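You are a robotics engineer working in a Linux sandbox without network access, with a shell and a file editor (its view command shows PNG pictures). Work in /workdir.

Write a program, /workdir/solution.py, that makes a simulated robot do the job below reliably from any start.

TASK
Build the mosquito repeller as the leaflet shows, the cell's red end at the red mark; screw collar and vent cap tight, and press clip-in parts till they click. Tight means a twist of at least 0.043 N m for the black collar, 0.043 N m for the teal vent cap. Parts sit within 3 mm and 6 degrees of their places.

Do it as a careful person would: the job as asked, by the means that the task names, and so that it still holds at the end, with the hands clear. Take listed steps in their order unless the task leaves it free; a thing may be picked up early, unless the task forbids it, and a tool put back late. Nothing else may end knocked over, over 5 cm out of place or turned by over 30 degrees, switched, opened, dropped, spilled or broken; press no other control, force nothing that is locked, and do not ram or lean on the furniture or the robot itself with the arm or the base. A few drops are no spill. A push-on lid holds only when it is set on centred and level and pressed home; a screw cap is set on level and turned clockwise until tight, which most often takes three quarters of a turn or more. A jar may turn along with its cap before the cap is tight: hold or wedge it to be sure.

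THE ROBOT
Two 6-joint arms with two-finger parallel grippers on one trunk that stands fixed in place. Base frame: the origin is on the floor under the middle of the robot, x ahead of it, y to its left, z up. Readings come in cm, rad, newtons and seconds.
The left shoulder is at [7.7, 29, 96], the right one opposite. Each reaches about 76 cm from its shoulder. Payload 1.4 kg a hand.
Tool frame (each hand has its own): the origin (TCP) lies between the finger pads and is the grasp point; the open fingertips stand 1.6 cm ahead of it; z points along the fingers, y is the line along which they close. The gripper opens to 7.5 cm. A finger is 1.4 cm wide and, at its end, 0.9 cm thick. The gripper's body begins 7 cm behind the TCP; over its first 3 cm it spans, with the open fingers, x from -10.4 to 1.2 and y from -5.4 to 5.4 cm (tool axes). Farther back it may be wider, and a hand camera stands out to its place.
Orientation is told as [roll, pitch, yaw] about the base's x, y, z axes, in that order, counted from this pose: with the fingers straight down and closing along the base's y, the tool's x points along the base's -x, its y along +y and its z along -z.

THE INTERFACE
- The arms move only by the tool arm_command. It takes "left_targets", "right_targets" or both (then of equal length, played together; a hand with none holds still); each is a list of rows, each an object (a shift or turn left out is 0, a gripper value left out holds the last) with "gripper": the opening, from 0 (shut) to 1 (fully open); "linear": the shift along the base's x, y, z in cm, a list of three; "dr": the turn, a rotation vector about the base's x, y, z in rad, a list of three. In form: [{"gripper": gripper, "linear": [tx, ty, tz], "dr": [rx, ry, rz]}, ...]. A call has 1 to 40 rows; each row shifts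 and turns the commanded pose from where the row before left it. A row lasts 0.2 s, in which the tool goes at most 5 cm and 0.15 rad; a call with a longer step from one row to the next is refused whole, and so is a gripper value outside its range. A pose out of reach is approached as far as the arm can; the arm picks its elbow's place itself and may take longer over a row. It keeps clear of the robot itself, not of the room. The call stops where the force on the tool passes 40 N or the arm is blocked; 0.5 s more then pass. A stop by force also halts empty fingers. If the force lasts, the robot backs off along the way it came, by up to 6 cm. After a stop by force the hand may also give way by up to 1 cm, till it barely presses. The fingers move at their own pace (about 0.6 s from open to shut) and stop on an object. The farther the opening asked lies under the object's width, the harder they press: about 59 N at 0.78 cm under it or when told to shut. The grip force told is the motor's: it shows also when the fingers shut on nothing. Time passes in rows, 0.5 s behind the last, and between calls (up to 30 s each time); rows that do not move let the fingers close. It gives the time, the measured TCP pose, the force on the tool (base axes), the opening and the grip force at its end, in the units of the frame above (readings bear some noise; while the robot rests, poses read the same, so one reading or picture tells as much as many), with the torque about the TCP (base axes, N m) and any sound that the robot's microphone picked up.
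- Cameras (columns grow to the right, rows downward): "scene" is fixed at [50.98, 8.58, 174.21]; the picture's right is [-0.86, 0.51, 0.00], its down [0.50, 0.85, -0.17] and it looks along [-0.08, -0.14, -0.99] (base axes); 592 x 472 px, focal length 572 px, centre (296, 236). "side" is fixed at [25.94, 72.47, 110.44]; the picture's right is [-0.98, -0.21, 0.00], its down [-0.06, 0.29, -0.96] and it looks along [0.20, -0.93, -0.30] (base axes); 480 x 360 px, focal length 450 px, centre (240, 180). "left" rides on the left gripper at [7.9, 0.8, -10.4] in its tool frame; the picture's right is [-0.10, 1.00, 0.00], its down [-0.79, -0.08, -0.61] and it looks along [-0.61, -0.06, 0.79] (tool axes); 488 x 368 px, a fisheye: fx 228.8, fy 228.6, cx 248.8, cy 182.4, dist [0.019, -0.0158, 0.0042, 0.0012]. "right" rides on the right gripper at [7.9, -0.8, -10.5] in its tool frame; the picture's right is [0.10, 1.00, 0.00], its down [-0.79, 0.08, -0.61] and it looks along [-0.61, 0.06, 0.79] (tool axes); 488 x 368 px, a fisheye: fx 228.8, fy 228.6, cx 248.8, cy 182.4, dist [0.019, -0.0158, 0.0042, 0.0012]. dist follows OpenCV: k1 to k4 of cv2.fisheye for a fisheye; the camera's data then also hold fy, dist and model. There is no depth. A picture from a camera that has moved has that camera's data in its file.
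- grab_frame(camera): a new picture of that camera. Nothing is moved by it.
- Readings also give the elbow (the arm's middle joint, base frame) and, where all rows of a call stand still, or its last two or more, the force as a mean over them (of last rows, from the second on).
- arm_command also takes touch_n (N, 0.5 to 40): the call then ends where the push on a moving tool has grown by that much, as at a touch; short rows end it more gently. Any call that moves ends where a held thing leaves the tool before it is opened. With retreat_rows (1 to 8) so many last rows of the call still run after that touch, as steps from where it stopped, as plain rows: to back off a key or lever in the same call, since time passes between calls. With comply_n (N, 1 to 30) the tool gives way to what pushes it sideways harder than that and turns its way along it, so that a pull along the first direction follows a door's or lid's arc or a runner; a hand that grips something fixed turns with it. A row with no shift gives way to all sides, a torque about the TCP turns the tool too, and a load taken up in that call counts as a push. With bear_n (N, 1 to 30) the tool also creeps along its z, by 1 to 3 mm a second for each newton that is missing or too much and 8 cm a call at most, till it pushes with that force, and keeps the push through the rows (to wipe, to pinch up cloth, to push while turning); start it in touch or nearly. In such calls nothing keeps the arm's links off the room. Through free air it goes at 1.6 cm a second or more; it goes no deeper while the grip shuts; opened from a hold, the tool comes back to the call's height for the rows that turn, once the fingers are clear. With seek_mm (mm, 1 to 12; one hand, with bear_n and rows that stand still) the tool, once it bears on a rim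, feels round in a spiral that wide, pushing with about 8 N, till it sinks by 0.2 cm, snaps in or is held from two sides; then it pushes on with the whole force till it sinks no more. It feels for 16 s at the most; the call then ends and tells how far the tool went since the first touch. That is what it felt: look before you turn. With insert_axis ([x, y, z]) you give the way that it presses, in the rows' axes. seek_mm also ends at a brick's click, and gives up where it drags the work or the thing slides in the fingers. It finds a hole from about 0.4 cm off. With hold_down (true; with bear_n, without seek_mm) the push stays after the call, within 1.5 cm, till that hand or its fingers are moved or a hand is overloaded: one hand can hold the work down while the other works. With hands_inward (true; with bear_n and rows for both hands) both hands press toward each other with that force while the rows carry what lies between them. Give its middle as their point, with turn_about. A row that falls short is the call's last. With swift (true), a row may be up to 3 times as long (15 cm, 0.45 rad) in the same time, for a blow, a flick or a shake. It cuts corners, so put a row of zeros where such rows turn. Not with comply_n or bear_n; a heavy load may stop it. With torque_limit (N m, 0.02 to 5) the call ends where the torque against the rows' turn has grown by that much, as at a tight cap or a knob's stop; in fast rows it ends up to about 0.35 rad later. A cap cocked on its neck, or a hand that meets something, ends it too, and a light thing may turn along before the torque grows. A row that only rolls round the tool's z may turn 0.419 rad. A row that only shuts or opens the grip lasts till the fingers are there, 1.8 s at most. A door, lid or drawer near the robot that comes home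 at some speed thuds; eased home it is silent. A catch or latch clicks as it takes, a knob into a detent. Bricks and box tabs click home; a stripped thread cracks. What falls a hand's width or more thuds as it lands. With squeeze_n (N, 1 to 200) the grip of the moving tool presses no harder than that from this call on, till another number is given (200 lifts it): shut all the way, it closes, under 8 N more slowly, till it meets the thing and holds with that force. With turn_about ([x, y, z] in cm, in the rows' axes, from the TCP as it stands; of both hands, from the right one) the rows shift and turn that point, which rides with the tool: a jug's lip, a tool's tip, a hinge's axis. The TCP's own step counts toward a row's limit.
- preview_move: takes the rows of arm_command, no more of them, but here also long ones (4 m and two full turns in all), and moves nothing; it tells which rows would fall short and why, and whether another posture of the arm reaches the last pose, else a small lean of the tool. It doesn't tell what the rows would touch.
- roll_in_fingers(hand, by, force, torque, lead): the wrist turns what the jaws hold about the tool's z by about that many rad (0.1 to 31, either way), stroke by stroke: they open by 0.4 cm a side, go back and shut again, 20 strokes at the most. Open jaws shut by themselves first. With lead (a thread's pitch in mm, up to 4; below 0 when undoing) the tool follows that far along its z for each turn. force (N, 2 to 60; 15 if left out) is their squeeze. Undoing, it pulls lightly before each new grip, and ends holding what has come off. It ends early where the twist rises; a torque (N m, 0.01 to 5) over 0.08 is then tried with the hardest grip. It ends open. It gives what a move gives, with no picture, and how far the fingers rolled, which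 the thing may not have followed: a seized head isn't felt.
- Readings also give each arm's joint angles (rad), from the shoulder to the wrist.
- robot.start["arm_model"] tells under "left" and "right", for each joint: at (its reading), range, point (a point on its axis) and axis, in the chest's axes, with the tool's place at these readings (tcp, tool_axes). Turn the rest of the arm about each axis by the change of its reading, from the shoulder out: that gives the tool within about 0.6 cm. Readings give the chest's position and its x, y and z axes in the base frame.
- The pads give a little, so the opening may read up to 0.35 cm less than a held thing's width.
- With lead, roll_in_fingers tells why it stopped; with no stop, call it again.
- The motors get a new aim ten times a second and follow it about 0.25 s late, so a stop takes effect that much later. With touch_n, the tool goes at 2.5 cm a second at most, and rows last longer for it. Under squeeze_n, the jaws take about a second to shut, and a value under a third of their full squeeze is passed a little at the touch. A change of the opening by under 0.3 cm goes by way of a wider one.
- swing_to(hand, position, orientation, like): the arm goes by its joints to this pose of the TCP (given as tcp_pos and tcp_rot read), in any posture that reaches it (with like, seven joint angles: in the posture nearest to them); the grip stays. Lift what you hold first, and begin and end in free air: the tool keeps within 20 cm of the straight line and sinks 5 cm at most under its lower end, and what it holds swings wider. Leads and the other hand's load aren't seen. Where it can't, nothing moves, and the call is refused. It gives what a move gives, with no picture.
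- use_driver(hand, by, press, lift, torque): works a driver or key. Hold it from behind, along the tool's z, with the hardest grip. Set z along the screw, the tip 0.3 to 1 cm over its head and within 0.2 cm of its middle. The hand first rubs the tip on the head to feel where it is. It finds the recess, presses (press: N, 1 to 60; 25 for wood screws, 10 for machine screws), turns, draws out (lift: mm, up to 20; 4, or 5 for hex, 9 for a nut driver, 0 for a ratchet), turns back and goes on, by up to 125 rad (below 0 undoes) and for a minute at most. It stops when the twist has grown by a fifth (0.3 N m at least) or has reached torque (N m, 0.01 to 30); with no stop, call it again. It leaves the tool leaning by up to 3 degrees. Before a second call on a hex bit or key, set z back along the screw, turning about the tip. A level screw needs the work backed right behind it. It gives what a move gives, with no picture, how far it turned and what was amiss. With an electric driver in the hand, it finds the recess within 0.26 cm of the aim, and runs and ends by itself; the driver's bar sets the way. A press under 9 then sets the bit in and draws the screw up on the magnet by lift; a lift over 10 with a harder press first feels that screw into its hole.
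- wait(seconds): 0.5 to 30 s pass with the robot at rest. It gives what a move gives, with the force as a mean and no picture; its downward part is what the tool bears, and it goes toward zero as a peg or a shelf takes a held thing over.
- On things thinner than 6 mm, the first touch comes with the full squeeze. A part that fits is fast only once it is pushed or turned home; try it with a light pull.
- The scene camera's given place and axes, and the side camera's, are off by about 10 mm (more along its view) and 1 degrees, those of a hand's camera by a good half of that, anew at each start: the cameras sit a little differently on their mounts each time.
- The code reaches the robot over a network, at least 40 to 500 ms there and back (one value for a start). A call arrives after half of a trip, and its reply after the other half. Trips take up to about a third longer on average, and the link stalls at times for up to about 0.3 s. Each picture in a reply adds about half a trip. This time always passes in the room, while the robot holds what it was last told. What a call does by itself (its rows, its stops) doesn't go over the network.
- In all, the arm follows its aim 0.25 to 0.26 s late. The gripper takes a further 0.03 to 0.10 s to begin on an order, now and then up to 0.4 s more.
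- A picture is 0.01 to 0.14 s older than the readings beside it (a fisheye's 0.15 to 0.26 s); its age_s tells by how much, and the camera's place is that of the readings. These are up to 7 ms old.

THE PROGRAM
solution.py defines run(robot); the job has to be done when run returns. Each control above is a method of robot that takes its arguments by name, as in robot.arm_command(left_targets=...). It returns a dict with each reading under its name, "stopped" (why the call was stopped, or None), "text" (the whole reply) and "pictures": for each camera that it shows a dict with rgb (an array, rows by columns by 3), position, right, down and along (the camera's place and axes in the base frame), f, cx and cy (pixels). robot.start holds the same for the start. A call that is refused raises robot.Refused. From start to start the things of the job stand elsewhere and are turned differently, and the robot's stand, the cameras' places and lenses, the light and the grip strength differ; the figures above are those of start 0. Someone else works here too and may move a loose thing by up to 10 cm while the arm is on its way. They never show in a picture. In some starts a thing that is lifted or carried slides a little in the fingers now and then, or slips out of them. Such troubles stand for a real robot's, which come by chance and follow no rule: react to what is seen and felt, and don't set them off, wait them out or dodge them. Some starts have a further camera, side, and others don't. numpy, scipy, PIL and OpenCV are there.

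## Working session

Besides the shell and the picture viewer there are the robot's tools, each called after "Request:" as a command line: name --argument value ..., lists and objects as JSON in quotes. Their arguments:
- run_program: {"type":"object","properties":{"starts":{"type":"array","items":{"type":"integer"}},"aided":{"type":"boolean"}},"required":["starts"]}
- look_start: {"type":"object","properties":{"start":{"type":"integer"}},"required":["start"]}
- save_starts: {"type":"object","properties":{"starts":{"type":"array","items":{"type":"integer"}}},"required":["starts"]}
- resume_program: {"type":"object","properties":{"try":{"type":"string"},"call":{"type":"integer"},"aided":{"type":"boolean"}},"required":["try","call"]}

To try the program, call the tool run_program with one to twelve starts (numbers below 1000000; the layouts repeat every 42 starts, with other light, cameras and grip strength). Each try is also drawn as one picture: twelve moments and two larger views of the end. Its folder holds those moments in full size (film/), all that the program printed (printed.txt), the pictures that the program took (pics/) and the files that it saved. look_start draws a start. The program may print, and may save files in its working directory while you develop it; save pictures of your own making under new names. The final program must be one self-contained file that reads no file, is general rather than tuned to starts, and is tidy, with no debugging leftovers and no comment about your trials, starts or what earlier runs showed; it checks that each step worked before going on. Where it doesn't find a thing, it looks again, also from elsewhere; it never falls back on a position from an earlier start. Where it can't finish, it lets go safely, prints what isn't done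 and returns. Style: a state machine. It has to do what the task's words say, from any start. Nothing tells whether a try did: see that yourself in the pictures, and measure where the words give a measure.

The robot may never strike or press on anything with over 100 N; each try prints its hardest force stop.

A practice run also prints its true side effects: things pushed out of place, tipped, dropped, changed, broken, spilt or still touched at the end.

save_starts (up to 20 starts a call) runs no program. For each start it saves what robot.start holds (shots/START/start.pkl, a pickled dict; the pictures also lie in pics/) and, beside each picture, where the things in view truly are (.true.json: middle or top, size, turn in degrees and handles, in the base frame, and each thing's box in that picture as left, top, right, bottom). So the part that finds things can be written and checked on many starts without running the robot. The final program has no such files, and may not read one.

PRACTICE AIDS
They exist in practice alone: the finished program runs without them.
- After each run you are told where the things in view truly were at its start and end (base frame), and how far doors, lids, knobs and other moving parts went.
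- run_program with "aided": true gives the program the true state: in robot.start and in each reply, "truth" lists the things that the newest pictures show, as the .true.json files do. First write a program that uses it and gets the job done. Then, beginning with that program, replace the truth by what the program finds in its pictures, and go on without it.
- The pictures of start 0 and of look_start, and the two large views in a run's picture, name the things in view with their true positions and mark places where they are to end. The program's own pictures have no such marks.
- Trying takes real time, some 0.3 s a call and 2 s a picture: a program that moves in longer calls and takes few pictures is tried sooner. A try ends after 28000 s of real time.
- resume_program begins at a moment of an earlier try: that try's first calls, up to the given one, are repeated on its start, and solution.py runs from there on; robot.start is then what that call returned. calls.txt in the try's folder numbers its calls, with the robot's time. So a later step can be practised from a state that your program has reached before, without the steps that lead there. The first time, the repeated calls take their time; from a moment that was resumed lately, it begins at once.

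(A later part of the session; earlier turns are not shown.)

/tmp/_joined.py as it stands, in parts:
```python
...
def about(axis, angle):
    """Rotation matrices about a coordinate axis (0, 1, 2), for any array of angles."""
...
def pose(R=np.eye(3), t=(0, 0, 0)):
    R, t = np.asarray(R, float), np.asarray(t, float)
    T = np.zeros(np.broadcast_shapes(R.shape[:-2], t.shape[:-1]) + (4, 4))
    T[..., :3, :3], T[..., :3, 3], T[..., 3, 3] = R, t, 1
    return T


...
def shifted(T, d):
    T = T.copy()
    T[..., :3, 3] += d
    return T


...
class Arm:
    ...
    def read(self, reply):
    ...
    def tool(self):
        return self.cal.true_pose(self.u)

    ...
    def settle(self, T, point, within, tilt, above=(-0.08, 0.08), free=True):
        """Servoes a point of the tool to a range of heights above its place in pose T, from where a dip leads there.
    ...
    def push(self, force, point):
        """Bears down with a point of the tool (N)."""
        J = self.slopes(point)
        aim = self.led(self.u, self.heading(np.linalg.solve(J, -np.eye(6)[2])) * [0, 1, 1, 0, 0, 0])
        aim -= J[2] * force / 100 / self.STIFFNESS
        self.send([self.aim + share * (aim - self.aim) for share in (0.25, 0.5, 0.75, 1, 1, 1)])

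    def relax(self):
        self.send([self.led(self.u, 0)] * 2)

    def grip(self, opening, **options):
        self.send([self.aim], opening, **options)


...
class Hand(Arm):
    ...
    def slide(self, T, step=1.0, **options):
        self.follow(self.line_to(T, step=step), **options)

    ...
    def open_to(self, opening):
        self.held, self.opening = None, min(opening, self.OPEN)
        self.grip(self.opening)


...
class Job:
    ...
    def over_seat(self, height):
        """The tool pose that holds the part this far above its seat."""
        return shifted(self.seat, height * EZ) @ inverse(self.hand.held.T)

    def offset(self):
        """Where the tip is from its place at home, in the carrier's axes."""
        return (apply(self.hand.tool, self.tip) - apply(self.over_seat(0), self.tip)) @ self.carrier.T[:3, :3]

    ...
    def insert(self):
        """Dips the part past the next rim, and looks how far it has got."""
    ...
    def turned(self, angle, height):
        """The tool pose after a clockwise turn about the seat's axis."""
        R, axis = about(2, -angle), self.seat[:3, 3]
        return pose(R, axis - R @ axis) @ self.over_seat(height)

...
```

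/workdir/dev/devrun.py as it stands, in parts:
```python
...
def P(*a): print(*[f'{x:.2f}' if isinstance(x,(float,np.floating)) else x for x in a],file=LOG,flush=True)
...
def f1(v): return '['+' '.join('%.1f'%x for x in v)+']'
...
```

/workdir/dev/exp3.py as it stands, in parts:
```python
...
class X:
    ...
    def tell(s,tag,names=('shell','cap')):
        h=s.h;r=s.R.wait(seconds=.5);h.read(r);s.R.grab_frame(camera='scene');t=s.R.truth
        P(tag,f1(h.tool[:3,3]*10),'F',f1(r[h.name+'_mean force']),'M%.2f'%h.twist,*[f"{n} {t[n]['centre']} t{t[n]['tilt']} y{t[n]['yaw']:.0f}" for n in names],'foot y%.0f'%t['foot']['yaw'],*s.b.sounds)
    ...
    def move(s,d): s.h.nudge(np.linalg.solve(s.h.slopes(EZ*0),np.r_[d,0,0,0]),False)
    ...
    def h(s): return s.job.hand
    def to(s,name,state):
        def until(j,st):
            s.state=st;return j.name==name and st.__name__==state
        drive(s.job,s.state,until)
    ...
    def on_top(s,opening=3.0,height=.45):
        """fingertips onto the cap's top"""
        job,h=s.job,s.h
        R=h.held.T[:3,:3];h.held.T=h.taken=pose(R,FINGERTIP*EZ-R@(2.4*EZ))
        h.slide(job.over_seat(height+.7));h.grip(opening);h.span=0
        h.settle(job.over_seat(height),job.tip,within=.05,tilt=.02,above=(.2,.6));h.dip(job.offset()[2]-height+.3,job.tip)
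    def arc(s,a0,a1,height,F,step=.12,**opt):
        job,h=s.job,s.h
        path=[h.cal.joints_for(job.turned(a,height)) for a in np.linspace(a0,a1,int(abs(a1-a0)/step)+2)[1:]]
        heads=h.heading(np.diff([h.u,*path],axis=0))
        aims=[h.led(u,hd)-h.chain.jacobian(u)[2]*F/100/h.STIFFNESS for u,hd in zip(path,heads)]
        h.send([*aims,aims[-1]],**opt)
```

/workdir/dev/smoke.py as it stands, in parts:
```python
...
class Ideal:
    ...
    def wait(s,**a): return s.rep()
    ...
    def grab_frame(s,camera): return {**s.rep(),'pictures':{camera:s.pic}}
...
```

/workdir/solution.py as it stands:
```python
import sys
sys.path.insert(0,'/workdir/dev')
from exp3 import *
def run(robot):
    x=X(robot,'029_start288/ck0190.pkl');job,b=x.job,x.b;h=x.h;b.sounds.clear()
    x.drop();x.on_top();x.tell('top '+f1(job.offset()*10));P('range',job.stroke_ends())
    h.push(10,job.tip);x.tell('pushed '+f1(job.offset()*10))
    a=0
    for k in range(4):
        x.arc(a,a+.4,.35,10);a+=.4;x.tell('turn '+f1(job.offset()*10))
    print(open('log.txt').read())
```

Request:
resume_program --try "runs/029_start288" --call 190 --aided true

```text
start 288: the program ran to its end; ended at 415 s after 23 calls; force stops 0; side effects: mh cover is still touched; picture: runs/031_start288/film.png
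truly, at the start (base frame, cm): weighted heater foot middle [34.4, 18.7, 76.6], turned 85.0 degrees; green heater cell middle [39.8, -23.5, 77.1], turned -90.0 degrees; amber refill middle [41.0, -10.7, 79.1], turned -90.0 degrees; beige wick middle [41.0, -17.0, 79.4], turned -90.0 degrees; teal cell cover middle [28.3, -23.5, 76.8], turned -90.0 degrees; white wick holder middle [29.7, 5.3, 75.7], turned -21.0 degrees; black collar middle [28.7, -18.1, 77.5], turned 62.0 degrees; white heater shell middle [41.0, -2.7, 80.1], turned -90.0 degrees; brown heating ring middle [33.8, -10.7, 77.1], turned -90.0 degrees; teal vent cap middle [26.6, -8.3, 77.6], turned -64.0 degrees; orange button cap middle [34.1, 7.3, 75.8], turned -165.0 degrees; green lamp lens middle [34.3, -30.2, 75.8], turned -73.0 degrees; mosquito repeller leaflet middle [56.5, -3.0, 88.3], turned -90.0 degrees; grey parts pad middle [33.8, -12.5, 75.7], turned -90.0 degrees
truly, at the end (base frame, cm): weighted heater foot middle [34.4, 18.6, 76.6], turned 85.0 degrees; green heater cell middle [39.8, -23.5, 77.1], turned -90.0 degrees; amber refill middle [41.0, -10.7, 79.1], turned -90.0 degrees; beige wick middle [41.0, -17.0, 79.4], turned -90.0 degrees; teal cell cover middle [28.3, -23.5, 76.8], turned -90.0 degrees; white wick holder middle [29.7, 5.3, 75.7], turned -21.0 degrees; black collar middle [28.7, -18.1, 77.5], turned 62.0 degrees; white heater shell middle [34.1, 15.0, 81.1], turned -95.0 degrees; brown heating ring middle [34.1, 15.0, 84.9], turned 86.0 degrees; teal vent cap middle [34.1, 15.0, 85.8], turned 148.0 degrees; orange button cap middle [34.1, 7.3, 75.8], turned -165.0 degrees; green lamp lens middle [34.3, -30.2, 75.8], turned -73.0 degrees; mosquito repeller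 leaflet middle [56.5, -3.0, 88.3], turned -90.0 degrees; grey parts pad middle [33.8, -12.5, 75.7], turned -90.0 degrees
top [0.2 0.3 5.9] [323.6 155.4 888.8] F [-4.7 3.4 2.9] M-0.07 shell [34.1, 15.1, 81.1] t0 y-95 cap [34.1, 15.1, 85.9] t0 y-120 foot y85
range (np.float64(-2.1), np.float64(2.0))
   !!  heard: pop
pushed [0.5 0.2 4.9] [323.5 155.3 887.8] F [1.2 0.1 12.8] M-0.01 shell [34.1, 15.1, 81.1] t0 y-95 cap [34.1, 15.0, 85.9] t0 y-120 foot y85 pop
turn [1.1 0.7 5.2] [323.3 155.5 888.1] F [4.3 -1.2 10.7] M0.06 shell [34.1, 15.1, 81.1] t0 y-95 cap [34.1, 15.0, 85.8] t0 y-143 foot y85 pop
turn [1.7 -0.1 5.1] [322.6 154.8 888.0] F [4.6 -1.5 11.2] M0.07 shell [34.1, 15.0, 81.1] t0 y-95 cap [34.1, 15.0, 85.8] t0 y-166 foot y85 pop
turn [1.9 -1.0 5.1] [321.8 154.9 887.9] F [4.0 -1.8 10.5] M0.10 shell [34.1, 15.0, 81.1] t0 y-95 cap [34.1, 15.0, 85.8] t0 y171 foot y85 pop
turn [1.7 -1.9 5.1] [321.3 154.9 888.0] F [4.1 -2.2 10.5] M0.11 shell [34.1, 15.0, 81.1] t0 y-95 cap [34.1, 15.0, 85.8] t0 y148 foot y85 pop
```

```bash
cd /workdir; cat dev/rp.py; python3 dev/rp.py 029_start246 left 242-290 | cut -c1-150
```

```text
"""rp.py RUN hand a-b c-d : compact replies"""
import re,sys
run,h=sys.argv[1:3];rs=[range(int(a),int(b)+1) for a,b in (x.split('-') for x in sys.argv[3:])]
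for l in open(f'/workdir/runs/{run}/replies.txt'):
    p=l.strip().split(' | ');n=int(p[0])
    if any(n in r for r in rs):
        print(n,p[1][:5],p[2][:70] if p[1] not in('swing_to','wait','grab_frame') and p[2]!='{}' else '',*[x.replace(h+'_','').strip()[:130] for x in p[3:] if x.startswith(h+'_') and not re.search('rot|grasp',x) or not re.match('left|right|clock|stopped: None',x)])
242 grab_  taken
243 arm_c {'squeeze_n': np.float64(4.46609027621828)} tcp_pos: [34.65, 14.5, 86.3] ft_force: [-3.0, 1.7, 0.3] mean force: [-2.95, 1.56, 1.1] ft_torque
244 arm_c {'torque_limit': 0.0645} tcp_pos: [34.51, 14.14, 86.3] ft_force: [3.6, -3.3, 1.1] ft_torque: [0.05, -0.06, 0.09] gripper_width: 4.71
245 arm_c {'torque_limit': 0.0645} tcp_pos: [34.16, 14.13, 86.26] ft_force: [1.8, -3.4, 2.1] ft_torque: [-0.02, -0.01, 0.08] gripper_width: 4.71
246 arm_c  tcp_pos: [34.13, 14.09, 86.23] ft_force: [-3.3, 2.6, 1.6] ft_torque: [-0.04, -0.01, -0.05] gripper_width: 4.71
247 arm_c  tcp_pos: [34.13, 14.06, 86.23] ft_force: [-2.5, 2.4, 0.0] mean force: [-3.07, 2.03, 0.37] ft_torque: [0.01, 0.05, -0.06] gripper_width: 5.8
248 arm_c  tcp_pos: [34.29, 14.43, 85.96] ft_force: [2.5, -0.2, -0.6] ft_torque: [-0.02, 0.03, -0.05] gripper_width: 5.8
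249 arm_c  tcp_pos: [34.44, 14.36, 86.2] ft_force: [1.3, -0.6, -0.7] ft_torque: [0.01, 0.05, -0.02] gripper_width: 5.81
250 arm_c  tcp_pos: [34.46, 14.34, 86.23] ft_force: [1.3, -0.1, -0.2] ft_torque: [0.03, 0.05, -0.03] gripper_width: 5.81
251 arm_c  tcp_pos: [34.48, 14.35, 86.24] ft_force: [-0.1, -0.3, 0.3] ft_torque: [0.03, 0.07, -0.03] gripper_width: 5.81
252 arm_c  tcp_pos: [34.49, 14.34, 86.24] ft_force: [0.2, 0.1, 0.7] ft_torque: [0.02, 0.05, -0.04] gripper_width: 5.81
253 arm_c  tcp_pos: [34.49, 14.33, 86.24] ft_force: [1.0, 0.0, -0.1] ft_torque: [0.0, 0.05, 0.01] gripper_width: 5.81
254 arm_c {'squeeze_n': np.float64(4.46609027621828)} tcp_pos: [34.51, 14.29, 86.26] ft_force: [1.6, 0.0, -0.6] mean force: [1.82, -0.14, 0.29] ft_tor
255 arm_c {'torque_limit': 0.0645} tcp_pos: [34.34, 14.74, 86.02] ft_force: [-6.6, 3.4, 0.0] ft_torque: [-0.05, -0.01, 0.09] gripper_width: 4.98
256 arm_c {'torque_limit': 0.0645} tcp_pos: [34.54, 14.29, 86.18] ft_force: [4.6, -2.7, 0.4] ft_torque: [0.07, 0.01, 0.1] gripper_width: 4.92
257 arm_c {'torque_limit': 0.0645} tcp_pos: [34.46, 14.32, 86.12] ft_force: [2.6, -3.8, 0.7] ft_torque: [0.04, 0.09, 0.12] gripper_width: 4.91
258 arm_c  tcp_pos: [34.44, 14.3, 86.08] ft_force: [-2.7, 2.1, 1.7] ft_torque: [-0.04, 0.08, -0.02] gripper_width: 4.91
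259 arm_c  tcp_pos: [34.52, 14.25, 86.11] ft_force: [-2.3, 2.6, 0.3] mean force: [-3.36, 1.81, 0.49] ft_torque: [0.02, 0.1, 0.01] gripper_width: 5.82
260 arm_c  tcp_pos: [34.41, 14.43, 85.92] ft_force: [1.3, 0.4, -0.5] ft_torque: [0.01, 0.0, -0.06] gripper_width: 5.82 heard: snap
261 arm_c  tcp_pos: [34.52, 14.42, 86.09] ft_force: [0.9, -0.4, -0.1] ft_torque: [-0.01, 0.07, -0.03] gripper_width: 5.83 heard: pop
262 arm_c  tcp_pos: [34.55, 14.42, 86.1] ft_force: [0.7, 0.4, -0.5] ft_torque: [0.03, 0.02, -0.05] gripper_width: 5.83
263 arm_c  tcp_pos: [34.56, 14.42, 86.12] ft_force: [-0.1, 0.6, -1.0] ft_torque: [0.03, 0.02, -0.02] gripper_width: 5.83
264 arm_c  tcp_pos: [34.57, 14.4, 86.12] ft_force: [-0.5, 0.7, -0.5] ft_torque: [0.02, 0.05, -0.02] gripper_width: 5.83
265 arm_c  tcp_pos: [34.58, 14.38, 86.13] ft_force: [0.3, 0.5, -0.1] ft_torque: [0.02, 0.03, -0.01] gripper_width: 5.83
266 arm_c {'squeeze_n': np.float64(4.46609027621828)} tcp_pos: [34.42, 14.39, 86.16] ft_force: [0.9, -1.3, 0.4] mean force: [0.34, 0.06, 0.08] ft_torq
267 arm_c {'torque_limit': 0.0645} tcp_pos: [34.33, 14.77, 86.03] ft_force: [-5.4, 2.3, 0.6] ft_torque: [-0.03, 0.01, 0.05] gripper_width: 4.76
268 arm_c {'torque_limit': 0.0645} tcp_pos: [34.52, 14.42, 86.06] ft_force: [5.5, -2.3, 1.1] ft_torque: [0.1, 0.06, 0.08] gripper_width: 4.72
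269 arm_c {'torque_limit': 0.0645} tcp_pos: [34.44, 14.36, 86.01] ft_force: [3.5, -2.9, 0.3] ft_torque: [-0.23, -0.16, 0.19] gripper_width: 4.76 heard
270 arm_c  tcp_pos: [34.43, 14.38, 85.97] ft_force: [-3.7, 3.5, 0.0] ft_torque: [-0.07, -0.15, 0.0] gripper_width: 4.76
271 arm_c  tcp_pos: [34.38, 14.5, 85.99] ft_force: [-3.0, 1.9, 0.9] mean force: [-4.08, 2.87, 2.09] ft_torque: [0.05, 0.05, 0.01] gripper_width: 5.76 
272 arm_c  tcp_pos: [34.53, 14.78, 85.91] ft_force: [3.3, -0.7, 0.3] ft_torque: [0.06, 0.08, -0.1] gripper_width: 5.78 heard: snap
273 arm_c  tcp_pos: [34.49, 14.73, 85.91] ft_force: [-2.0, 0.6, -0.1] ft_torque: [-0.02, 0.01, 0.01] gripper_width: 5.78
274 arm_c  tcp_pos: [34.52, 14.71, 85.91] ft_force: [-2.5, 1.2, -0.3] ft_torque: [-0.01, 0.01, 0.0] gripper_width: 5.78
275 arm_c  tcp_pos: [34.54, 14.7, 85.92] ft_force: [-2.8, 1.3, -0.1] ft_torque: [0.03, 0.03, -0.01] gripper_width: 5.78
276 arm_c  tcp_pos: [34.56, 14.7, 85.93] ft_force: [-1.6, -0.1, -0.1] ft_torque: [0.01, 0.05, 0.0] gripper_width: 5.78
277 arm_c  tcp_pos: [34.56, 14.71, 85.94] ft_force: [-2.9, 0.6, 0.1] ft_torque: [0.03, 0.06, 0.01] gripper_width: 5.78
278 arm_c {'squeeze_n': np.float64(4.46609027621828)} tcp_pos: [34.56, 14.7, 85.94] ft_force: [-3.3, 0.7, 1.4] mean force: [-1.96, 1.09, -0.42] ft_tor
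279 arm_c {'torque_limit': 0.0645} tcp_pos: [34.75, 14.39, 85.94] ft_force: [0.6, 0.1, 0.1] ft_torque: [-0.01, -0.04, -0.08] gripper_width: 4.76 heard
280 swing  tcp_pos: [34.75, 14.41, 85.94] ft_force: [0.4, -0.4, 0.4] ft_torque: [0.01, -0.01, -0.01] gripper_width: 4.73
281 arm_c  tcp_pos: [34.76, 14.44, 85.94] ft_force: [-1.6, 0.8, -0.3] ft_torque: [-0.03, -0.03, -0.02] gripper_width: 4.73
282 arm_c  tcp_pos: [34.76, 14.38, 85.95] ft_force: [0.6, 0.2, -0.3] mean force: [-0.05, 0.22, 0.0] ft_torque: [0.02, 0.06, -0.02] gripper_width: 5.76
283 arm_c  tcp_pos: [34.54, 14.56, 86.4] ft_force: [-0.6, 1.3, -0.2] ft_torque: [-0.04, -0.04, -0.02] gripper_width: 5.76
284 arm_c  tcp_pos: [34.51, 14.62, 86.4] ft_force: [-1.5, 0.9, -0.1] ft_torque: [0.0, 0.0, 0.02] gripper_width: 5.76
285 arm_c {'squeeze_n': np.float64(4.46609027621828)} tcp_pos: [34.51, 14.57, 86.4] ft_force: [1.7, -0.2, 0.2] mean force: [0.51, -0.22, -0.01] ft_tor
286 arm_c {'torque_limit': 0.0645} tcp_pos: [34.42, 14.6, 86.39] ft_force: [-3.5, 1.8, 0.7] ft_torque: [-0.01, -0.01, -0.08] gripper_width: 4.79 stopp
287 swing  tcp_pos: [34.41, 14.56, 86.39] ft_force: [0.1, 0.2, -0.6] ft_torque: [-0.02, 0.0, 0.05] gripper_width: 4.78
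288 arm_c  tcp_pos: [34.39, 14.56, 86.39] ft_force: [-1.5, 1.2, -0.6] ft_torque: [0.01, -0.04, 0.01] gripper_width: 4.78
289 arm_c  tcp_pos: [34.41, 14.57, 86.4] ft_force: [-0.7, 0.4, -0.6] mean force: [-0.96, 0.64, -0.7] ft_torque: [0.0, 0.01, 0.03] gripper_width: 5.36
290 arm_c  tcp_pos: [34.42, 14.61, 90.0] ft_force: [0.8, -1.0, -0.2] ft_torque: [0.05, -0.01, 0.0] gripper_width: 5.36
```

```bash
cd /workdir; tail -32 runs/027_start145/log.txt | cut -c1-170; cat runs/027_start145/solution.py | tail -22;  tail -14 runs/028_start145/log.txt | cut -c1-170
```

```text
lift 0.12 [360.0 157.9 864.0] F [-0.0 -0.3 -0.9] shell [35.5, 17.0, 81.3] 1 foot [32.4, 15.3, 76.6] -151.00 ['pop']
push [360.1 157.5 861.5] F [-0.3 -0.5 9.7] shell [35.5, 17.0, 81.1] 1 foot [32.4, 15.3, 76.6] -151.00 ['pop']
push14 [360.1 157.1 860.4] F [0.1 -0.5 17.1] shell [35.5, 17.0, 81.1] 0 foot [32.4, 15.3, 76.6] -151.00 ['pop']
lift 0.25 [360.4 157.3 862.9] F [-0.2 -0.2 -1.2] shell [35.5, 17.0, 81.1] 0 foot [32.4, 15.3, 76.6] -151.00 ['pop']
push [360.1 157.2 860.9] F [-0.3 -0.5 11.0] shell [35.5, 17.0, 81.1] 0 foot [32.4, 15.3, 76.6] -151.00 ['pop']
push14 [360.2 157.0 860.0] F [0.2 -0.9 17.4] shell [35.5, 17.0, 81.1] 0 foot [32.4, 15.3, 76.6] -151.00 ['pop']
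lift 0.40 [361.1 156.9 865.9] F [2.4 -1.4 0.2] shell [35.6, 17.0, 81.4] 0 foot [32.4, 15.3, 76.6] -151.00 ['pop']
push [360.8 156.8 861.2] F [-3.1 0.8 8.7] shell [35.5, 17.0, 81.1] 0 foot [32.4, 15.3, 76.6] -151.00 ['pop']
push14 [360.7 156.9 860.1] F [-2.4 0.4 16.7] shell [35.5, 17.0, 81.1] 0 foot [32.4, 15.3, 76.6] -151.00 ['pop']
lift 0.60 [361.2 156.9 865.9] F [-0.1 -0.3 -0.7] shell [35.6, 17.0, 81.4] 0 foot [32.4, 15.3, 76.6] -151.00 ['pop']
push [360.8 156.7 861.2] F [-2.4 0.8 8.4] shell [35.5, 17.0, 81.1] 0 foot [32.4, 15.3, 76.6] -151.00 ['pop']
push14 [360.5 156.8 860.0] F [-2.0 -0.0 17.4] shell [35.5, 17.0, 81.1] 0 foot [32.4, 15.3, 76.6] -151.00 ['pop']
lift 1.00 [361.5 156.7 869.9] F [1.3 -1.0 -1.4] shell [35.6, 17.0, 81.8] 0 foot [32.4, 15.3, 76.6] -151.00 ['pop']
push [361.4 156.5 861.7] F [1.2 -1.4 7.6] shell [35.6, 17.0, 81.1] 1 foot [32.4, 15.3, 76.6] -151.00 ['pop']
push14 [360.7 156.7 859.9] F [-1.2 -0.5 16.8] shell [35.5, 17.0, 81.1] 0 foot [32.4, 15.3, 76.6] -151.00 ['pop']
rest [360.7 156.9 862.2] F [-1.9 1.0 0.8] shell [35.5, 17.0, 81.1] 0 foot [32.4, 15.3, 76.6] -151.00 ['pop']
side [3. 0. 0.] [362.0 157.3 862.4] F [-5.7 1.7 -1.9] shell [35.6, 17.0, 81.1] 0 foot [32.4, 15.3, 76.6] -151.00 ['pop']
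side [-3. -0. -0.] [358.6 156.0 862.8] F [2.1 -0.3 -0.4] shell [35.5, 17.0, 81.1] 0 foot [32.4, 15.3, 76.6] -151.00 ['pop']
side [0. 3. 0.] [359.5 157.9 862.9] F [-2.0 -0.9 -0.9] shell [35.5, 17.0, 81.1] 0 foot [32.4, 15.3, 76.6] -151.00 ['pop']
side [-0. -3. -0.] [360.7 155.0 862.4] F [-1.8 2.1 -0.9] shell [35.6, 17.0, 81.1] 0 foot [32.4, 15.3, 76.6] -151.00 ['pop']
side [5. 0. 0.] [362.4 157.1 862.3] F [-5.2 0.8 -0.8] shell [35.6, 17.0, 81.1] 0 foot [32.4, 15.3, 76.6] -151.00 ['pop']
side [-5. -0. -0.] [358.1 155.8 862.7] F [1.4 0.2 -0.3] shell [35.5, 17.0, 81.1] 0 foot [32.4, 15.3, 76.6] -151.00 ['pop']
side [0. 5. 0.] [359.1 158.4 862.8] F [0.7 -3.2 0.4] shell [35.5, 17.1, 81.1] 0 foot [32.4, 15.3, 76.6] -151.00 ['pop']
side [-0. -5. -0.] [361.2 154.5 862.2] F [-1.7 3.6 0.1] shell [35.6, 17.0, 81.1] 0 foot [32.4, 15.3, 76.6] -151.00 ['pop']
side [7. 0. 0.] [363.2 157.5 862.3] F [-5.2 0.5 0.1] shell [35.6, 17.0, 81.1] 0 foot [32.4, 15.3, 76.6] -151.00 ['pop']
side [-7. -0. -0.] [357.7 155.6 862.9] F [5.9 -1.6 0.2] shell [35.5, 17.0, 81.1] 0 foot [32.4, 15.3, 76.6] -151.00 ['pop']
side [0. 7. 0.] [359.3 159.4 862.7] F [-2.3 -4.1 -0.7] shell [35.6, 17.1, 81.1] 0 foot [32.4, 15.3, 76.6] -151.00 ['pop']
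side [-0. -7. -0.] [361.5 154.4 862.7] F [1.1 4.4 0.1] shell [35.6, 17.0, 81.1] 0 foot [32.4, 15.3, 76.6] -151.00 ['pop']
side [10.  0.  0.] [364.8 158.3 862.7] F [-7.8 1.0 1.1] shell [35.7, 17.0, 81.1] 1 foot [32.4, 15.3, 76.6] -151.00 ['pop']
side [-10.  -0.  -0.] [340.6 159.6 866.0] F [3.0 0.9 0.3] shell [33.4, 17.5, 81.4] 5 foot [30.0, 15.8, 76.6] -150.00 ['pop']
side [ 0. 10.  0.] [343.8 166.8 865.9] F [-1.1 -6.1 0.7] shell [33.5, 17.9, 81.4] 5 foot [30.1, 16.1, 76.6] -149.00 ['pop']
side [ -0. -10.  -0.] [346.8 157.0 864.6] F [-3.7 8.1 0.9] shell [33.6, 17.4, 81.4] 5 foot [30.2, 15.8, 76.6] -150.00 ['pop']
def run(robot):
    job,state=begin(robot,'/workdir/runs/026_start145/ck0373.pkl');h=job.hand;b=job.bench;R=D.ROB
    def tell(tag):
        r=R.wait(seconds=.5);h.read(r);R.grab_frame(camera='scene');t=R.truth
        P(tag,f1(h.tool[:3,3]*10),'F',f1(r['left_mean force'] if 'left_mean force' in r else r['left_ft_force']),'shell',t['shell']['centre'],t['shell']['tilt'],'foot',t['foot']['centre'],t['foot']['yaw'],b.sounds)
    h.relax();h.grip(0,squeeze_n=40);tell('grip')
    n=len(b.sounds)
    for lift in (.12,.25,.4,.6,1.0):
        h.nudge(np.linalg.solve(h.slopes(EZ*0),np.r_[0,0,lift,0,0,0]),False);tell('lift %.2f'%lift)
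        h.push(8,0*EZ);tell('push')
        if 'snap' not in b.sounds[n:]: h.push(14,0*EZ);tell('push14')
        h.relax()
        if 'snap' in b.sounds[n:]: break
    tell('rest')
    def force(F):
        J=h.slopes(0*EZ);aim=h.led(u0,0)+J[:3].T@np.array(F)/100/h.STIFFNESS
        h.send([h.aim+s*(aim-h.aim) for s in (.25,.5,.75,1,1,1)])
    u0=h.u.copy();n=len(b.sounds)
    for f in (3,5,7,10):
        for d in (EX,-EX,EY,-EY):
            force(f*d);tell('side %s'%(f*d))
            if 'pop' in b.sounds[n:]: return
start [359.4 157.0 873.7] F [1.5 -0.5 -0.2] M0.01 shell [35.7, 17.2, 81.1] t0 y47 cap [35.8, 17.1, 86.5] t0 y34 foot y-133
[0.1 1.4 10.0]
   !!  heard: pop
dropped [359.3 156.9 873.8] F [1.7 -0.9 -0.1] M0.03 shell [35.7, 17.2, 81.1] t0 y47 cap [35.7, 17.2, 85.9] t0 y34 foot y-133 pop
centred [359.3 157.8 869.1] F [0.9 -0.2 0.2] M-0.02 shell [35.7, 17.2, 81.1] t0 y47 cap [35.7, 17.2, 85.9] t0 y34 foot y-133 pop
light grip [359.3 157.7 869.0] F [1.8 -0.2 0.9] M0.00 shell [35.7, 17.2, 81.1] t0 y47 cap [35.7, 17.2, 85.9] t0 y34 foot y-133 pop
side [2. 0. 0.] [360.2 158.2 869.4] F [0.3 -0.1 0.5] M0.03 shell [35.7, 17.2, 81.1] t0 y47 cap [35.7, 17.2, 85.9] t0 y34 foot y-133 pop
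```

```bash
cd /workdir; cat > solution.py <<'EOF'
import sys
sys.path.insert(0,'/workdir/dev')
from exp3 import *
def run(robot):
    x=X(robot,'029_start288/ck0190.pkl');job,b=x.job,x.b;h=x.h;b.sounds.clear()
    x.to('cap','release');x.tell('tight '+f1(job.offset()*10))
    T0=h.held.T.copy()
    for lift in (.4,.6,.9):
        h.held.T=T0.copy();h.relax();h.grip(job.leg.width+.9)
        h.settle(job.over_seat(.1),job.tip,within=.05,tilt=.02,above=(-.1,.1));h.grip(0,squeeze_n=8);x.tell('grip')
        x.move([0,0,lift]);x.tell('lifted')
        h.grip(job.leg.width+.9);x.tell('dropped')
        n=len(b.sounds);x.on_top(height=.3);x.tell('top')
        h.push(8,job.tip);x.tell('push')
        if 'snap' not in b.sounds[n:]: h.push(16,job.tip);x.tell('push16')
        h.relax();h.slide(shifted(h.tool,EZ));x.tell('off')
        if b.sounds[-1]=='snap': break
    print(open('log.txt').read())
EOF
```

```text
(no output)
```

Request:
resume_program --try "runs/029_start288" --call 190 --aided true

```text
start 288: the program ran to its end; ended at 624 s after 141 calls; force stops 0; side effects: none; picture: runs/032_start288/film.png
truly, at the start (base frame, cm): weighted heater foot middle [34.4, 18.7, 76.6], turned 85.0 degrees; green heater cell middle [39.8, -23.5, 77.1], turned -90.0 degrees; amber refill middle [41.0, -10.7, 79.1], turned -90.0 degrees; beige wick middle [41.0, -17.0, 79.4], turned -90.0 degrees; teal cell cover middle [28.3, -23.5, 76.8], turned -90.0 degrees; white wick holder middle [29.7, 5.3, 75.7], turned -21.0 degrees; black collar middle [28.7, -18.1, 77.5], turned 62.0 degrees; white heater shell middle [41.0, -2.7, 80.1], turned -90.0 degrees; brown heating ring middle [33.8, -10.7, 77.1], turned -90.0 degrees; teal vent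 cap middle [26.6, -8.3, 77.6], turned -64.0 degrees; orange button cap middle [34.1, 7.3, 75.8], turned -165.0 degrees; green lamp lens middle [34.3, -30.2, 75.8], turned -73.0 degrees; mosquito repeller leaflet middle [56.5, -3.0, 88.3], turned -90.0 degrees; grey parts pad middle [33.8, -12.5, 75.7], turned -90.0 degrees
truly, at the end (base frame, cm): weighted heater foot middle [34.9, 18.7, 76.6], turned 75.0 degrees; green heater cell middle [39.8, -23.5, 77.1], turned -90.0 degrees; amber refill middle [41.0, -10.7, 79.1], turned -90.0 degrees; beige wick middle [41.0, -17.0, 79.4], turned -90.0 degrees; teal cell cover middle [28.3, -23.5, 76.8], turned -90.0 degrees; white wick holder middle [29.7, 5.3, 75.7], turned -21.0 degrees; black collar middle [28.7, -18.1, 77.5], turned 62.0 degrees; white heater shell middle [33.9, 15.2, 81.1], turned -105.0 degrees; brown heating ring middle [33.9, 15.2, 84.9], turned 76.0 degrees; teal vent cap middle [33.9, 15.2, 85.4], turned 49.0 degrees; orange button cap middle [34.1, 7.3, 75.8], turned -165.0 degrees; green lamp lens middle [34.3, -30.2, 75.8], turned -73.0 degrees; mosquito repeller leaflet middle [56.5, -3.0, 88.3], turned -90.0 degrees; grey parts pad middle [33.8, -12.5, 75.7], turned -90.0 degrees
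1.3] M-0.01 shell [33.9, 15.1, 81.3] t1 y-105 cap [33.9, 15.1, 85.7] t1 y50 foot y75 pop
dropped [324.0 156.3 868.7] F [-0.5 0.3 -1.0] M0.00 shell [33.9, 15.2, 81.2] t0 y-105 cap [33.9, 15.2, 85.5] t0 y50 foot y75 pop
top [322.9 157.2 883.8] F [-4.8 2.5 1.1] M0.05 shell [33.9, 15.2, 81.1] t0 y-105 cap [33.9, 15.2, 85.4] t0 y50 foot y75 pop
push [322.9 156.6 882.9] F [0.9 -1.3 11.3] M0.02 shell [33.9, 15.2, 81.1] t0 y-105 cap [33.9, 15.2, 85.4] t0 y50 foot y75 pop
push16 [323.1 156.5 882.1] F [-0.9 0.4 18.8] M-0.02 shell [33.9, 15.2, 81.1] t0 y-105 cap [33.9, 15.2, 85.4] t0 y50 foot y75 pop
off [324.3 155.9 894.9] F [2.5 -1.6 -0.3] M-0.01 shell [33.9, 15.2, 81.1] t0 y-105 cap [33.9, 15.2, 85.4] t0 y50 foot y75 pop
grip [323.2 156.5 866.9] F [-1.4 0.8 0.0] M0.02 shell [33.9, 15.1, 81.1] t1 y-105 cap [33.9, 15.1, 85.5] t1 y49 foot y75 pop
lifted [323.7 156.0 870.2] F [-0.2 0.5 -1.2] M0.00 shell [33.9, 15.1, 81.5] t1 y-105 cap [33.9, 15.1, 85.8] t1 y49 foot y75 pop
dropped [323.7 156.0 870.2] F [0.9 -0.2 -0.7] M-0.03 shell [33.9, 15.2, 81.2] t0 y-105 cap [33.9, 15.2, 85.5] t0 y49 foot y75 pop
top [323.5 156.3 884.9] F [-3.2 1.0 1.5] M0.03 shell [33.9, 15.2, 81.2] t0 y-105 cap [33.9, 15.2, 85.5] t0 y49 foot y75 pop
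push [323.3 156.0 882.9] F [1.2 -0.9 11.3] M-0.01 shell [33.9, 15.2, 81.1] t0 y-105 cap [33.9, 15.2, 85.4] t0 y49 foot y75 pop
push16 [323.2 155.8 882.1] F [0.1 -0.1 18.9] M-0.04 shell [33.9, 15.2, 81.1] t0 y-105 cap [33.9, 15.2, 85.4] t0 y49 foot y75 pop
off [324.3 155.7 894.4] F [0.5 -0.3 -0.8] M0.03 shell [33.9, 15.2, 81.1] t0 y-105 cap [33.9, 15.2, 85.4] t0 y49 foot y75 pop
grip [322.8 156.7 866.6] F [-2.0 0.8 0.1] M0.03 shell [33.9, 15.2, 81.1] t0 y-105 cap [33.9, 15.1, 85.4] t0 y49 foot y75 pop
lifted [323.4 156.6 872.5] F [0.2 -0.8 -1.6] M0.04 shell [33.9, 15.1, 81.7] t0 y-105 cap [33.9, 15.1, 86.0] t0 y49 foot y75 pop
dropped [323.5 156.5 872.6] F [1.2 -0.9 -0.8] M-0.01 shell [33.9, 15.2, 81.1] t0 y-105 cap [33.9, 15.2, 85.4] t0 y49 foot y75 pop
top [323.0 156.4 884.1] F [-2.6 1.4 1.4] M0.03 shell [33.9, 15.2, 81.1] t0 y-105 cap [33.9, 15.2, 85.4] t0 y49 foot y75 pop
push [323.2 156.1 883.0] F [1.8 -1.0 12.0] M0.01 shell [33.9, 15.2, 81.1] t0 y-105 cap [33.9, 15.2, 85.4] t0 y49 foot y75 pop
push16 [323.3 155.9 882.0] F [-0.1 -0.5 19.3] M0.04 shell [33.9, 15.2, 81.1] t0 y-105 cap [33.9, 15.2, 85.4] t0 y49 foot y75 pop
off [324.3 155.7 894.0] F [-0.1 -0.3 -1.8] M0.02 shell [33.9, 15.2, 81.1] t0 y-105 cap [33.9, 15.2, 85.4] t0 y49 foot y75 pop
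```

```bash
head -20 /workdir/runs/032_start288/log.txt | cut -c1-170
```

```text
   !!  heard: pop
SCREW #194 [-0.1 0.3 3.8] r0.9/1.1 err [0.3 0.3 -0.7] t1 -3.61 -0.01 z9.7-12.1 t0 y154
  twists 0.9:0.05 1.0:0.07 1.2:0.09 1.2:0.07 1.3:0.10 1.3:0.08 1.2:0.09 1.3:0.28 0.2:STOP 0.0:STOP
RELEASE #232 [-0.2 1.7 1.2] r0.9/1.1 err [-8.0 4.4 0.7] t1 -3.76 0.13 z9.3-11.8 t1 y-25
tight [-0.2 1.7 1.2] [324.3 156.3 866.6] F [0.0 -0.3 0.1] M0.05 shell [33.9, 15.1, 81.2] t1 y-104 cap [33.8, 15.1, 85.5] t1 y50 foot y75 pop
grip [323.7 156.4 867.3] F [-1.6 0.8 0.0] M-0.01 shell [33.9, 15.1, 81.2] t1 y-105 cap [33.9, 15.1, 85.5] t1 y50 foot y75 pop
lifted [323.9 156.3 868.5] F [-1.0 0.7 -1.3] M-0.01 shell [33.9, 15.1, 81.3] t1 y-105 cap [33.9, 15.1, 85.7] t1 y50 foot y75 pop
dropped [324.0 156.3 868.7] F [-0.5 0.3 -1.0] M0.00 shell [33.9, 15.2, 81.2] t0 y-105 cap [33.9, 15.2, 85.5] t0 y50 foot y75 pop
top [322.9 157.2 883.8] F [-4.8 2.5 1.1] M0.05 shell [33.9, 15.2, 81.1] t0 y-105 cap [33.9, 15.2, 85.4] t0 y50 foot y75 pop
push [322.9 156.6 882.9] F [0.9 -1.3 11.3] M0.02 shell [33.9, 15.2, 81.1] t0 y-105 cap [33.9, 15.2, 85.4] t0 y50 foot y75 pop
push16 [323.1 156.5 882.1] F [-0.9 0.4 18.8] M-0.02 shell [33.9, 15.2, 81.1] t0 y-105 cap [33.9, 15.2, 85.4] t0 y50 foot y75 pop
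off [324.3 155.9 894.9] F [2.5 -1.6 -0.3] M-0.01 shell [33.9, 15.2, 81.1] t0 y-105 cap [33.9, 15.2, 85.4] t0 y50 foot y75 pop
grip [323.2 156.5 866.9] F [-1.4 0.8 0.0] M0.02 shell [33.9, 15.1, 81.1] t1 y-105 cap [33.9, 15.1, 85.5] t1 y49 foot y75 pop
lifted [323.7 156.0 870.2] F [-0.2 0.5 -1.2] M0.00 shell [33.9, 15.1, 81.5] t1 y-105 cap [33.9, 15.1, 85.8] t1 y49 foot y75 pop
dropped [323.7 156.0 870.2] F [0.9 -0.2 -0.7] M-0.03 shell [33.9, 15.2, 81.2] t0 y-105 cap [33.9, 15.2, 85.5] t0 y49 foot y75 pop
top [323.5 156.3 884.9] F [-3.2 1.0 1.5] M0.03 shell [33.9, 15.2, 81.2] t0 y-105 cap [33.9, 15.2, 85.5] t0 y49 foot y75 pop
push [323.3 156.0 882.9] F [1.2 -0.9 11.3] M-0.01 shell [33.9, 15.2, 81.1] t0 y-105 cap [33.9, 15.2, 85.4] t0 y49 foot y75 pop
push16 [323.2 155.8 882.1] F [0.1 -0.1 18.9] M-0.04 shell [33.9, 15.2, 81.1] t0 y-105 cap [33.9, 15.2, 85.4] t0 y49 foot y75 pop
off [324.3 155.7 894.4] F [0.5 -0.3 -0.8] M0.03 shell [33.9, 15.2, 81.1] t0 y-105 cap [33.9, 15.2, 85.4] t0 y49 foot y75 pop
grip [322.8 156.7 866.6] F [-2.0 0.8 0.1] M0.03 shell [33.9, 15.2, 81.1] t0 y-105 cap [33.9, 15.1, 85.4] t0 y49 foot y75 pop
```

```bash
cd /workdir; grep -n heard runs/029_start246/replies.txt | awk -F'|' '{print $1,$2,$3,$NF}' | cut -c1-120; cat >> dev/exp3.py <<'EOF'
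    def t(s,tag):
        r=s.R.grab_frame(camera='scene');t=s.R.truth;h=s.h
        P(tag,'z%.1f'%(h.tool[2,3]*10),*[f"{n[0]} {t[n]['centre']} t{t[n]['tilt']} y{t[n]['yaw']:.0f}" for n in('shell','cap')],'f%.0f'%t['foot']['yaw'],'M%.2f'%h.twist,*s.b.sounds[-3:])
EOF
cat > solution.py <<'EOF'
import sys
sys.path.insert(0,'/workdir/dev')
from exp3 import *
def run(robot):
    x=X(robot,'029_start288/ck0190.pkl');job,b=x.job,x.b;h=x.h;b.sounds.clear()
    x.to('cap','screw');x.t('on')
    for lift in (.25,.5,.9,1.4):
        x.move([0,0,lift]);x.t('lifted')
        h.settle(job.over_seat(job.offset()[2]),job.tip,within=.045,tilt=.015,above=(-.1,.3),free=False)
        h.dip(job.offset()[2]-.3,job.tip);x.t('dipped')
        if b.sounds[-1]!='snap': h.push(8,job.tip);x.t('push')
        if b.sounds[-1]!='snap': h.push(16,job.tip);x.t('push16')
        h.relax();x.t('relax')
        if b.sounds[-1]=='snap': break
    h.grip(job.leg.width+.9);x.t('open');x.R.wait(seconds=3);x.t('wait')
    print(open('log.txt').read())
EOF
```

```text
82:82   arm_command   {}   heard: snap
132:132   arm_command   {}   heard: snap, pop
260:260   arm_command   {}   heard: snap
261:261   arm_command   {}   heard: pop
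269:269   arm_command   {'torque_limit': 0.0645}   heard: snap
271:271   arm_command   {}   heard: pop
272:272   arm_command   {}   heard: snap
279:279   arm_command   {'torque_limit': 0.0645}   stopped in row 4 (left hand): the torque grew by the amount asked; th
```

Request:
resume_program --try "runs/029_start288" --call 190 --aided true

```text
start 288: the program ran to its end; ended at 453 s after 56 calls; force stops 0; side effects: none; picture: runs/033_start288/film.png
truly, at the start (base frame, cm): weighted heater foot middle [34.4, 18.7, 76.6], turned 85.0 degrees; green heater cell middle [39.8, -23.5, 77.1], turned -90.0 degrees; amber refill middle [41.0, -10.7, 79.1], turned -90.0 degrees; beige wick middle [41.0, -17.0, 79.4], turned -90.0 degrees; teal cell cover middle [28.3, -23.5, 76.8], turned -90.0 degrees; white wick holder middle [29.7, 5.3, 75.7], turned -21.0 degrees; black collar middle [28.7, -18.1, 77.5], turned 62.0 degrees; white heater shell middle [41.0, -2.7, 80.1], turned -90.0 degrees; brown heating ring middle [33.8, -10.7, 77.1], turned -90.0 degrees; teal vent cap middle [26.6, -8.3, 77.6], turned -64.0 degrees; orange button cap middle [34.1, 7.3, 75.8], turned -165.0 degrees; green lamp lens middle [34.3, -30.2, 75.8], turned -73.0 degrees; mosquito repeller leaflet middle [56.5, -3.0, 88.3], turned -90.0 degrees; grey parts pad middle [33.8, -12.5, 75.7], turned -90.0 degrees
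truly, at the end (base frame, cm): weighted heater foot middle [34.4, 18.6, 76.6], turned 85.0 degrees; green heater cell middle [39.8, -23.5, 77.1], turned -90.0 degrees; amber refill middle [41.0, -10.7, 79.1], turned -90.0 degrees; beige wick middle [41.0, -17.0, 79.4], turned -90.0 degrees; teal cell cover middle [28.3, -23.5, 76.8], turned -90.0 degrees; white wick holder middle [29.7, 5.3, 75.7], turned -21.0 degrees; black collar middle [28.7, -18.1, 77.5], turned 62.0 degrees; white heater shell middle [34.1, 15.1, 81.2], turned -95.0 degrees; brown heating ring middle [34.1, 15.1, 85.0], turned 86.0 degrees; teal vent cap middle [34.1, 15.1, 86.0], turned -121.0 degrees; orange button cap middle [34.1, 7.3, 75.8], turned -165.0 degrees; green lamp lens middle [34.3, -30.2, 75.8], turned -73.0 degrees; mosquito repeller leaflet middle [56.5, -3.0, 88.3], turned -90.0 degrees; grey parts pad middle [33.8, -12.5, 75.7], turned -90.0 degrees
   !!  heard: pop
SCREW #194 [-0.2 0.2 3.9] r1.0/1.1 err [-0.1 -0.6 -0.6] t1 -3.51 -0.01 z9.7-12.1 t0 y154
on z869.2 s [34.1, 15.1, 81.1] t0 y-95 c [34.1, 15.1, 85.9] t0 y-121 f85 M-0.03 pop
lifted z870.4 s [34.1, 15.0, 81.2] t0 y-95 c [34.1, 15.0, 86.0] t0 y-121 f85 M0.00 pop
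dipped z869.6 s [34.1, 15.0, 81.2] t0 y-95 c [34.1, 15.0, 86.0] t0 y-121 f85 M-0.07 pop
push z868.1 s [34.1, 15.0, 81.1] t0 y-95 c [34.1, 15.0, 85.9] t0 y-121 f85 M0.00 pop
push16 z867.2 s [34.1, 15.0, 81.1] t0 y-95 c [34.1, 15.0, 85.9] t0 y-121 f85 M0.02 pop
relax z868.8 s [34.1, 15.0, 81.1] t0 y-95 c [34.1, 15.0, 85.9] t0 y-121 f85 M-0.02 pop
lifted z872.0 s [34.1, 15.0, 81.4] t0 y-95 c [34.1, 15.0, 86.2] t0 y-121 f85 M0.00 pop
dipped z869.9 s [34.1, 15.0, 81.2] t1 y-95 c [34.1, 15.0, 86.0] t1 y-121 f85 M-0.02 pop
push z868.3 s [34.1, 15.0, 81.1] t1 y-95 c [34.1, 15.0, 85.9] t1 y-121 f85 M0.00 pop
push16 z867.4 s [34.1, 15.0, 81.1] t1 y-95 c [34.1, 15.0, 85.9] t1 y-121 f85 M0.01 pop
relax z869.0 s [34.1, 15.0, 81.1] t1 y-95 c [34.1, 15.0, 85.9] t1 y-121 f85 M-0.01 pop
lifted z874.4 s [34.1, 15.0, 81.6] t1 y-95 c [34.1, 14.9, 86.4] t1 y-121 f85 M-0.04 pop
dipped z870.0 s [34.1, 15.0, 81.2] t1 y-95 c [34.1, 14.9, 86.0] t1 y-121 f85 M-0.02 pop
push z868.5 s [34.1, 15.0, 81.1] t1 y-95 c [34.1, 14.9, 85.9] t1 y-121 f85 M0.00 pop
push16 z867.7 s [34.1, 15.0, 81.1] t1 y-95 c [34.1, 14.9, 85.9] t1 y-121 f85 M0.01 pop
relax z869.1 s [34.1, 15.0, 81.1] t1 y-95 c [34.1, 14.9, 85.9] t1 y-121 f85 M-0.04 pop
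lifted z879.4 s [34.1, 15.0, 82.1] t1 y-95 c [34.1, 14.9, 86.9] t1 y-121 f85 M-0.05 pop
dipped z870.0 s [34.1, 15.0, 81.2] t2 y-95 c [34.2, 14.8, 86.0] t2 y-121 f85 M-0.04 pop
push z868.8 s [34.1, 15.0, 81.2] t2 y-95 c [34.1, 14.8, 85.9] t2 y-121 f85 M-0.03 pop
push16 z867.8 s [34.1, 15.0, 81.2] t1 y-95 c [34.1, 14.9, 85.9] t2 y-121 f85 M-0.02 pop
relax z869.3 s [34.1, 15.0, 81.2] t1 y-95 c [34.1, 14.9, 85.9] t2 y-121 f85 M-0.03 pop
open z869.4 s [34.1, 15.1, 81.2] t0 y-95 c [34.1, 15.1, 86.0] t0 y-121 f85 M-0.03 pop
wait z869.4 s [34.1, 15.1, 81.2] t0 y-95 c [34.1, 15.1, 86.0] t0 y-121 f85 M-0.03 pop
```

```bash
cd /workdir; cat >> dev/exp3.py <<'EOF'
    def shell_grip(s,z=6.9,squeeze=40):
        job,h,b=s.job,s.h,s.b
        h.relax();h.open_to(7.2);S=b.things['shell'].T
        G=[S@pose(about(2,a)@DOWN,(0,0,z)) for a in (QUARTER,-QUARTER)];G=max(G,key=lambda T:T[:3,0]@h.tool[:3,0])
        h.slide(shifted(G,(h.tool-G)[2,3]*EZ));h.slide(shifted(G,.3*EZ));h.settle(G,FINGERTIP*EZ,within=.05,tilt=.02);h.grip(0,squeeze_n=squeeze);s.G=G
EOF
cat > solution.py <<'EOF'
import sys
sys.path.insert(0,'/workdir/dev')
from exp3 import *
def run(robot):
    x=X(robot,'029_start288/ck0190.pkl');job,b=x.job,x.b;h=x.h;b.sounds.clear()
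    x.to('cap','screw');x.t('on')
    x.shell_grip();x.t('grip %.2f'%h.width);tip=6.9*EZ
    for lift in (0,.3,.6,1.2):
        if lift:
            x.move([0,0,lift]);x.t('lifted');z=(h.tool-x.G)[2,3]
            h.settle(shifted(x.G,z*EZ),tip,within=.045,tilt=.015,above=(-.1,.3),free=False)
            h.dip((h.tool-x.G)[2,3]+.1,tip);x.t('dipped')
        if b.sounds[-1]!='snap': h.push(8,tip);x.t('push')
        if b.sounds[-1]!='snap': h.push(16,tip);x.t('push16')
        h.relax()
        if b.sounds[-1]=='snap': break
    h.grip(7.2);x.t('open');x.R.wait(seconds=3);x.t('wait')
    print(open('log.txt').read())
EOF
```

```text
(no output)
```

Request:
resume_program --try "runs/029_start288" --call 190 --aided true

```text
start 288: the program ran to its end; ended at 417 s after 21 calls; force stops 0; side effects: none; picture: runs/034_start288/film.png
truly, at the start (base frame, cm): weighted heater foot middle [34.4, 18.7, 76.6], turned 85.0 degrees; green heater cell middle [39.8, -23.5, 77.1], turned -90.0 degrees; amber refill middle [41.0, -10.7, 79.1], turned -90.0 degrees; beige wick middle [41.0, -17.0, 79.4], turned -90.0 degrees; teal cell cover middle [28.3, -23.5, 76.8], turned -90.0 degrees; white wick holder middle [29.7, 5.3, 75.7], turned -21.0 degrees; black collar middle [28.7, -18.1, 77.5], turned 62.0 degrees; white heater shell middle [41.0, -2.7, 80.1], turned -90.0 degrees; brown heating ring middle [33.8, -10.7, 77.1], turned -90.0 degrees; teal vent cap middle [26.6, -8.3, 77.6], turned -64.0 degrees; orange button cap middle [34.1, 7.3, 75.8], turned -165.0 degrees; green lamp lens middle [34.3, -30.2, 75.8], turned -73.0 degrees; mosquito repeller leaflet middle [56.5, -3.0, 88.3], turned -90.0 degrees; grey parts pad middle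 [33.8, -12.5, 75.7], turned -90.0 degrees
truly, at the end (base frame, cm): weighted heater foot middle [34.4, 18.6, 76.6], turned 85.0 degrees; green heater cell middle [39.8, -23.5, 77.1], turned -90.0 degrees; amber refill middle [41.0, -10.7, 79.1], turned -90.0 degrees; beige wick middle [41.0, -17.0, 79.4], turned -90.0 degrees; teal cell cover middle [28.3, -23.5, 76.8], turned -90.0 degrees; white wick holder middle [29.7, 5.3, 75.7], turned -21.0 degrees; black collar middle [28.7, -18.1, 77.5], turned 62.0 degrees; white heater shell middle [34.1, 15.1, 81.1], turned -95.0 degrees; brown heating ring middle [34.1, 15.1, 84.9], turned 86.0 degrees; teal vent cap middle [34.1, 15.1, 85.9], turned -121.0 degrees; orange button cap middle [34.1, 7.3, 75.8], turned -165.0 degrees; green lamp lens middle [34.3, -30.2, 75.8], turned -73.0 degrees; mosquito repeller leaflet middle [56.5, -3.0, 88.3], turned -90.0 degrees; grey parts pad middle [33.8, -12.5, 75.7], turned -90.0 degrees
   !!  heard: pop
SCREW #194 [-0.1 0.3 3.8] r0.9/1.1 err [0.3 0.3 -0.7] t1 -3.61 -0.01 z9.7-12.1 t0 y154
on z869.2 s [34.1, 15.1, 81.1] t0 y-95 c [34.1, 15.1, 85.9] t0 y-121 f85 M-0.03 pop
   !!  heard: snap
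grip 5.58 z844.2 s [34.1, 15.1, 81.1] t0 y-95 c [34.1, 15.0, 85.9] t0 y-121 f85 M0.09 pop snap
open z844.3 s [34.1, 15.1, 81.1] t0 y-95 c [34.1, 15.1, 85.9] t0 y-121 f85 M-0.03 pop snap
wait z844.3 s [34.1, 15.1, 81.1] t0 y-95 c [34.1, 15.1, 85.9] t0 y-121 f85 M-0.03 pop snap
```

```bash
cd /workdir; grep -n heard runs/034_start288/replies.txt | awk -F'|' '{print $1,$2,$3,$NF}' | cut -c1-120; cat > solution.py <<'EOF'
import sys
sys.path.insert(0,'/workdir/dev')
from exp3 import *
def run(robot):
    x=X(robot,'029_start288/ck0190.pkl');job,b=x.job,x.b;h=x.h;b.sounds.clear()
    x.to('cap','screw');h.grip(job.leg.width+.9);x.on_top(3.2);a=0;z=.4;F=12
    for k in range(4):
        h.push(F,job.tip)
        for e in np.linspace(a,2,3)[1:]:
            x.arc(a,e,z,F);z=max(0,z-.05*(e-a));a=e;x.t('turn '+f1(job.offset()*10))
        h.relax();h.slide(job.turned(a,z+.8));x.arc(a,-2,z+.8,0);a=-2
        if k<3: h.settle(job.turned(a,z),job.tip,within=.1,tilt=.03,above=(.2,.7));h.dip(job.offset()[2]-z+.1,job.tip)
    h.grip(7.2);x.arc(a,0,.8,0)
    x.shell_grip(squeeze=15);x.t('grip %.2f'%h.width)
    h.grip(7.2);x.t('open');h.slide(shifted(h.tool,5*EZ));x.t('up')
    print(open('log.txt').read())
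EOF
```

```text
1:191   arm_command   {}   heard: pop
15:205   arm_command   {'squeeze_n': 40}   heard: snap
```

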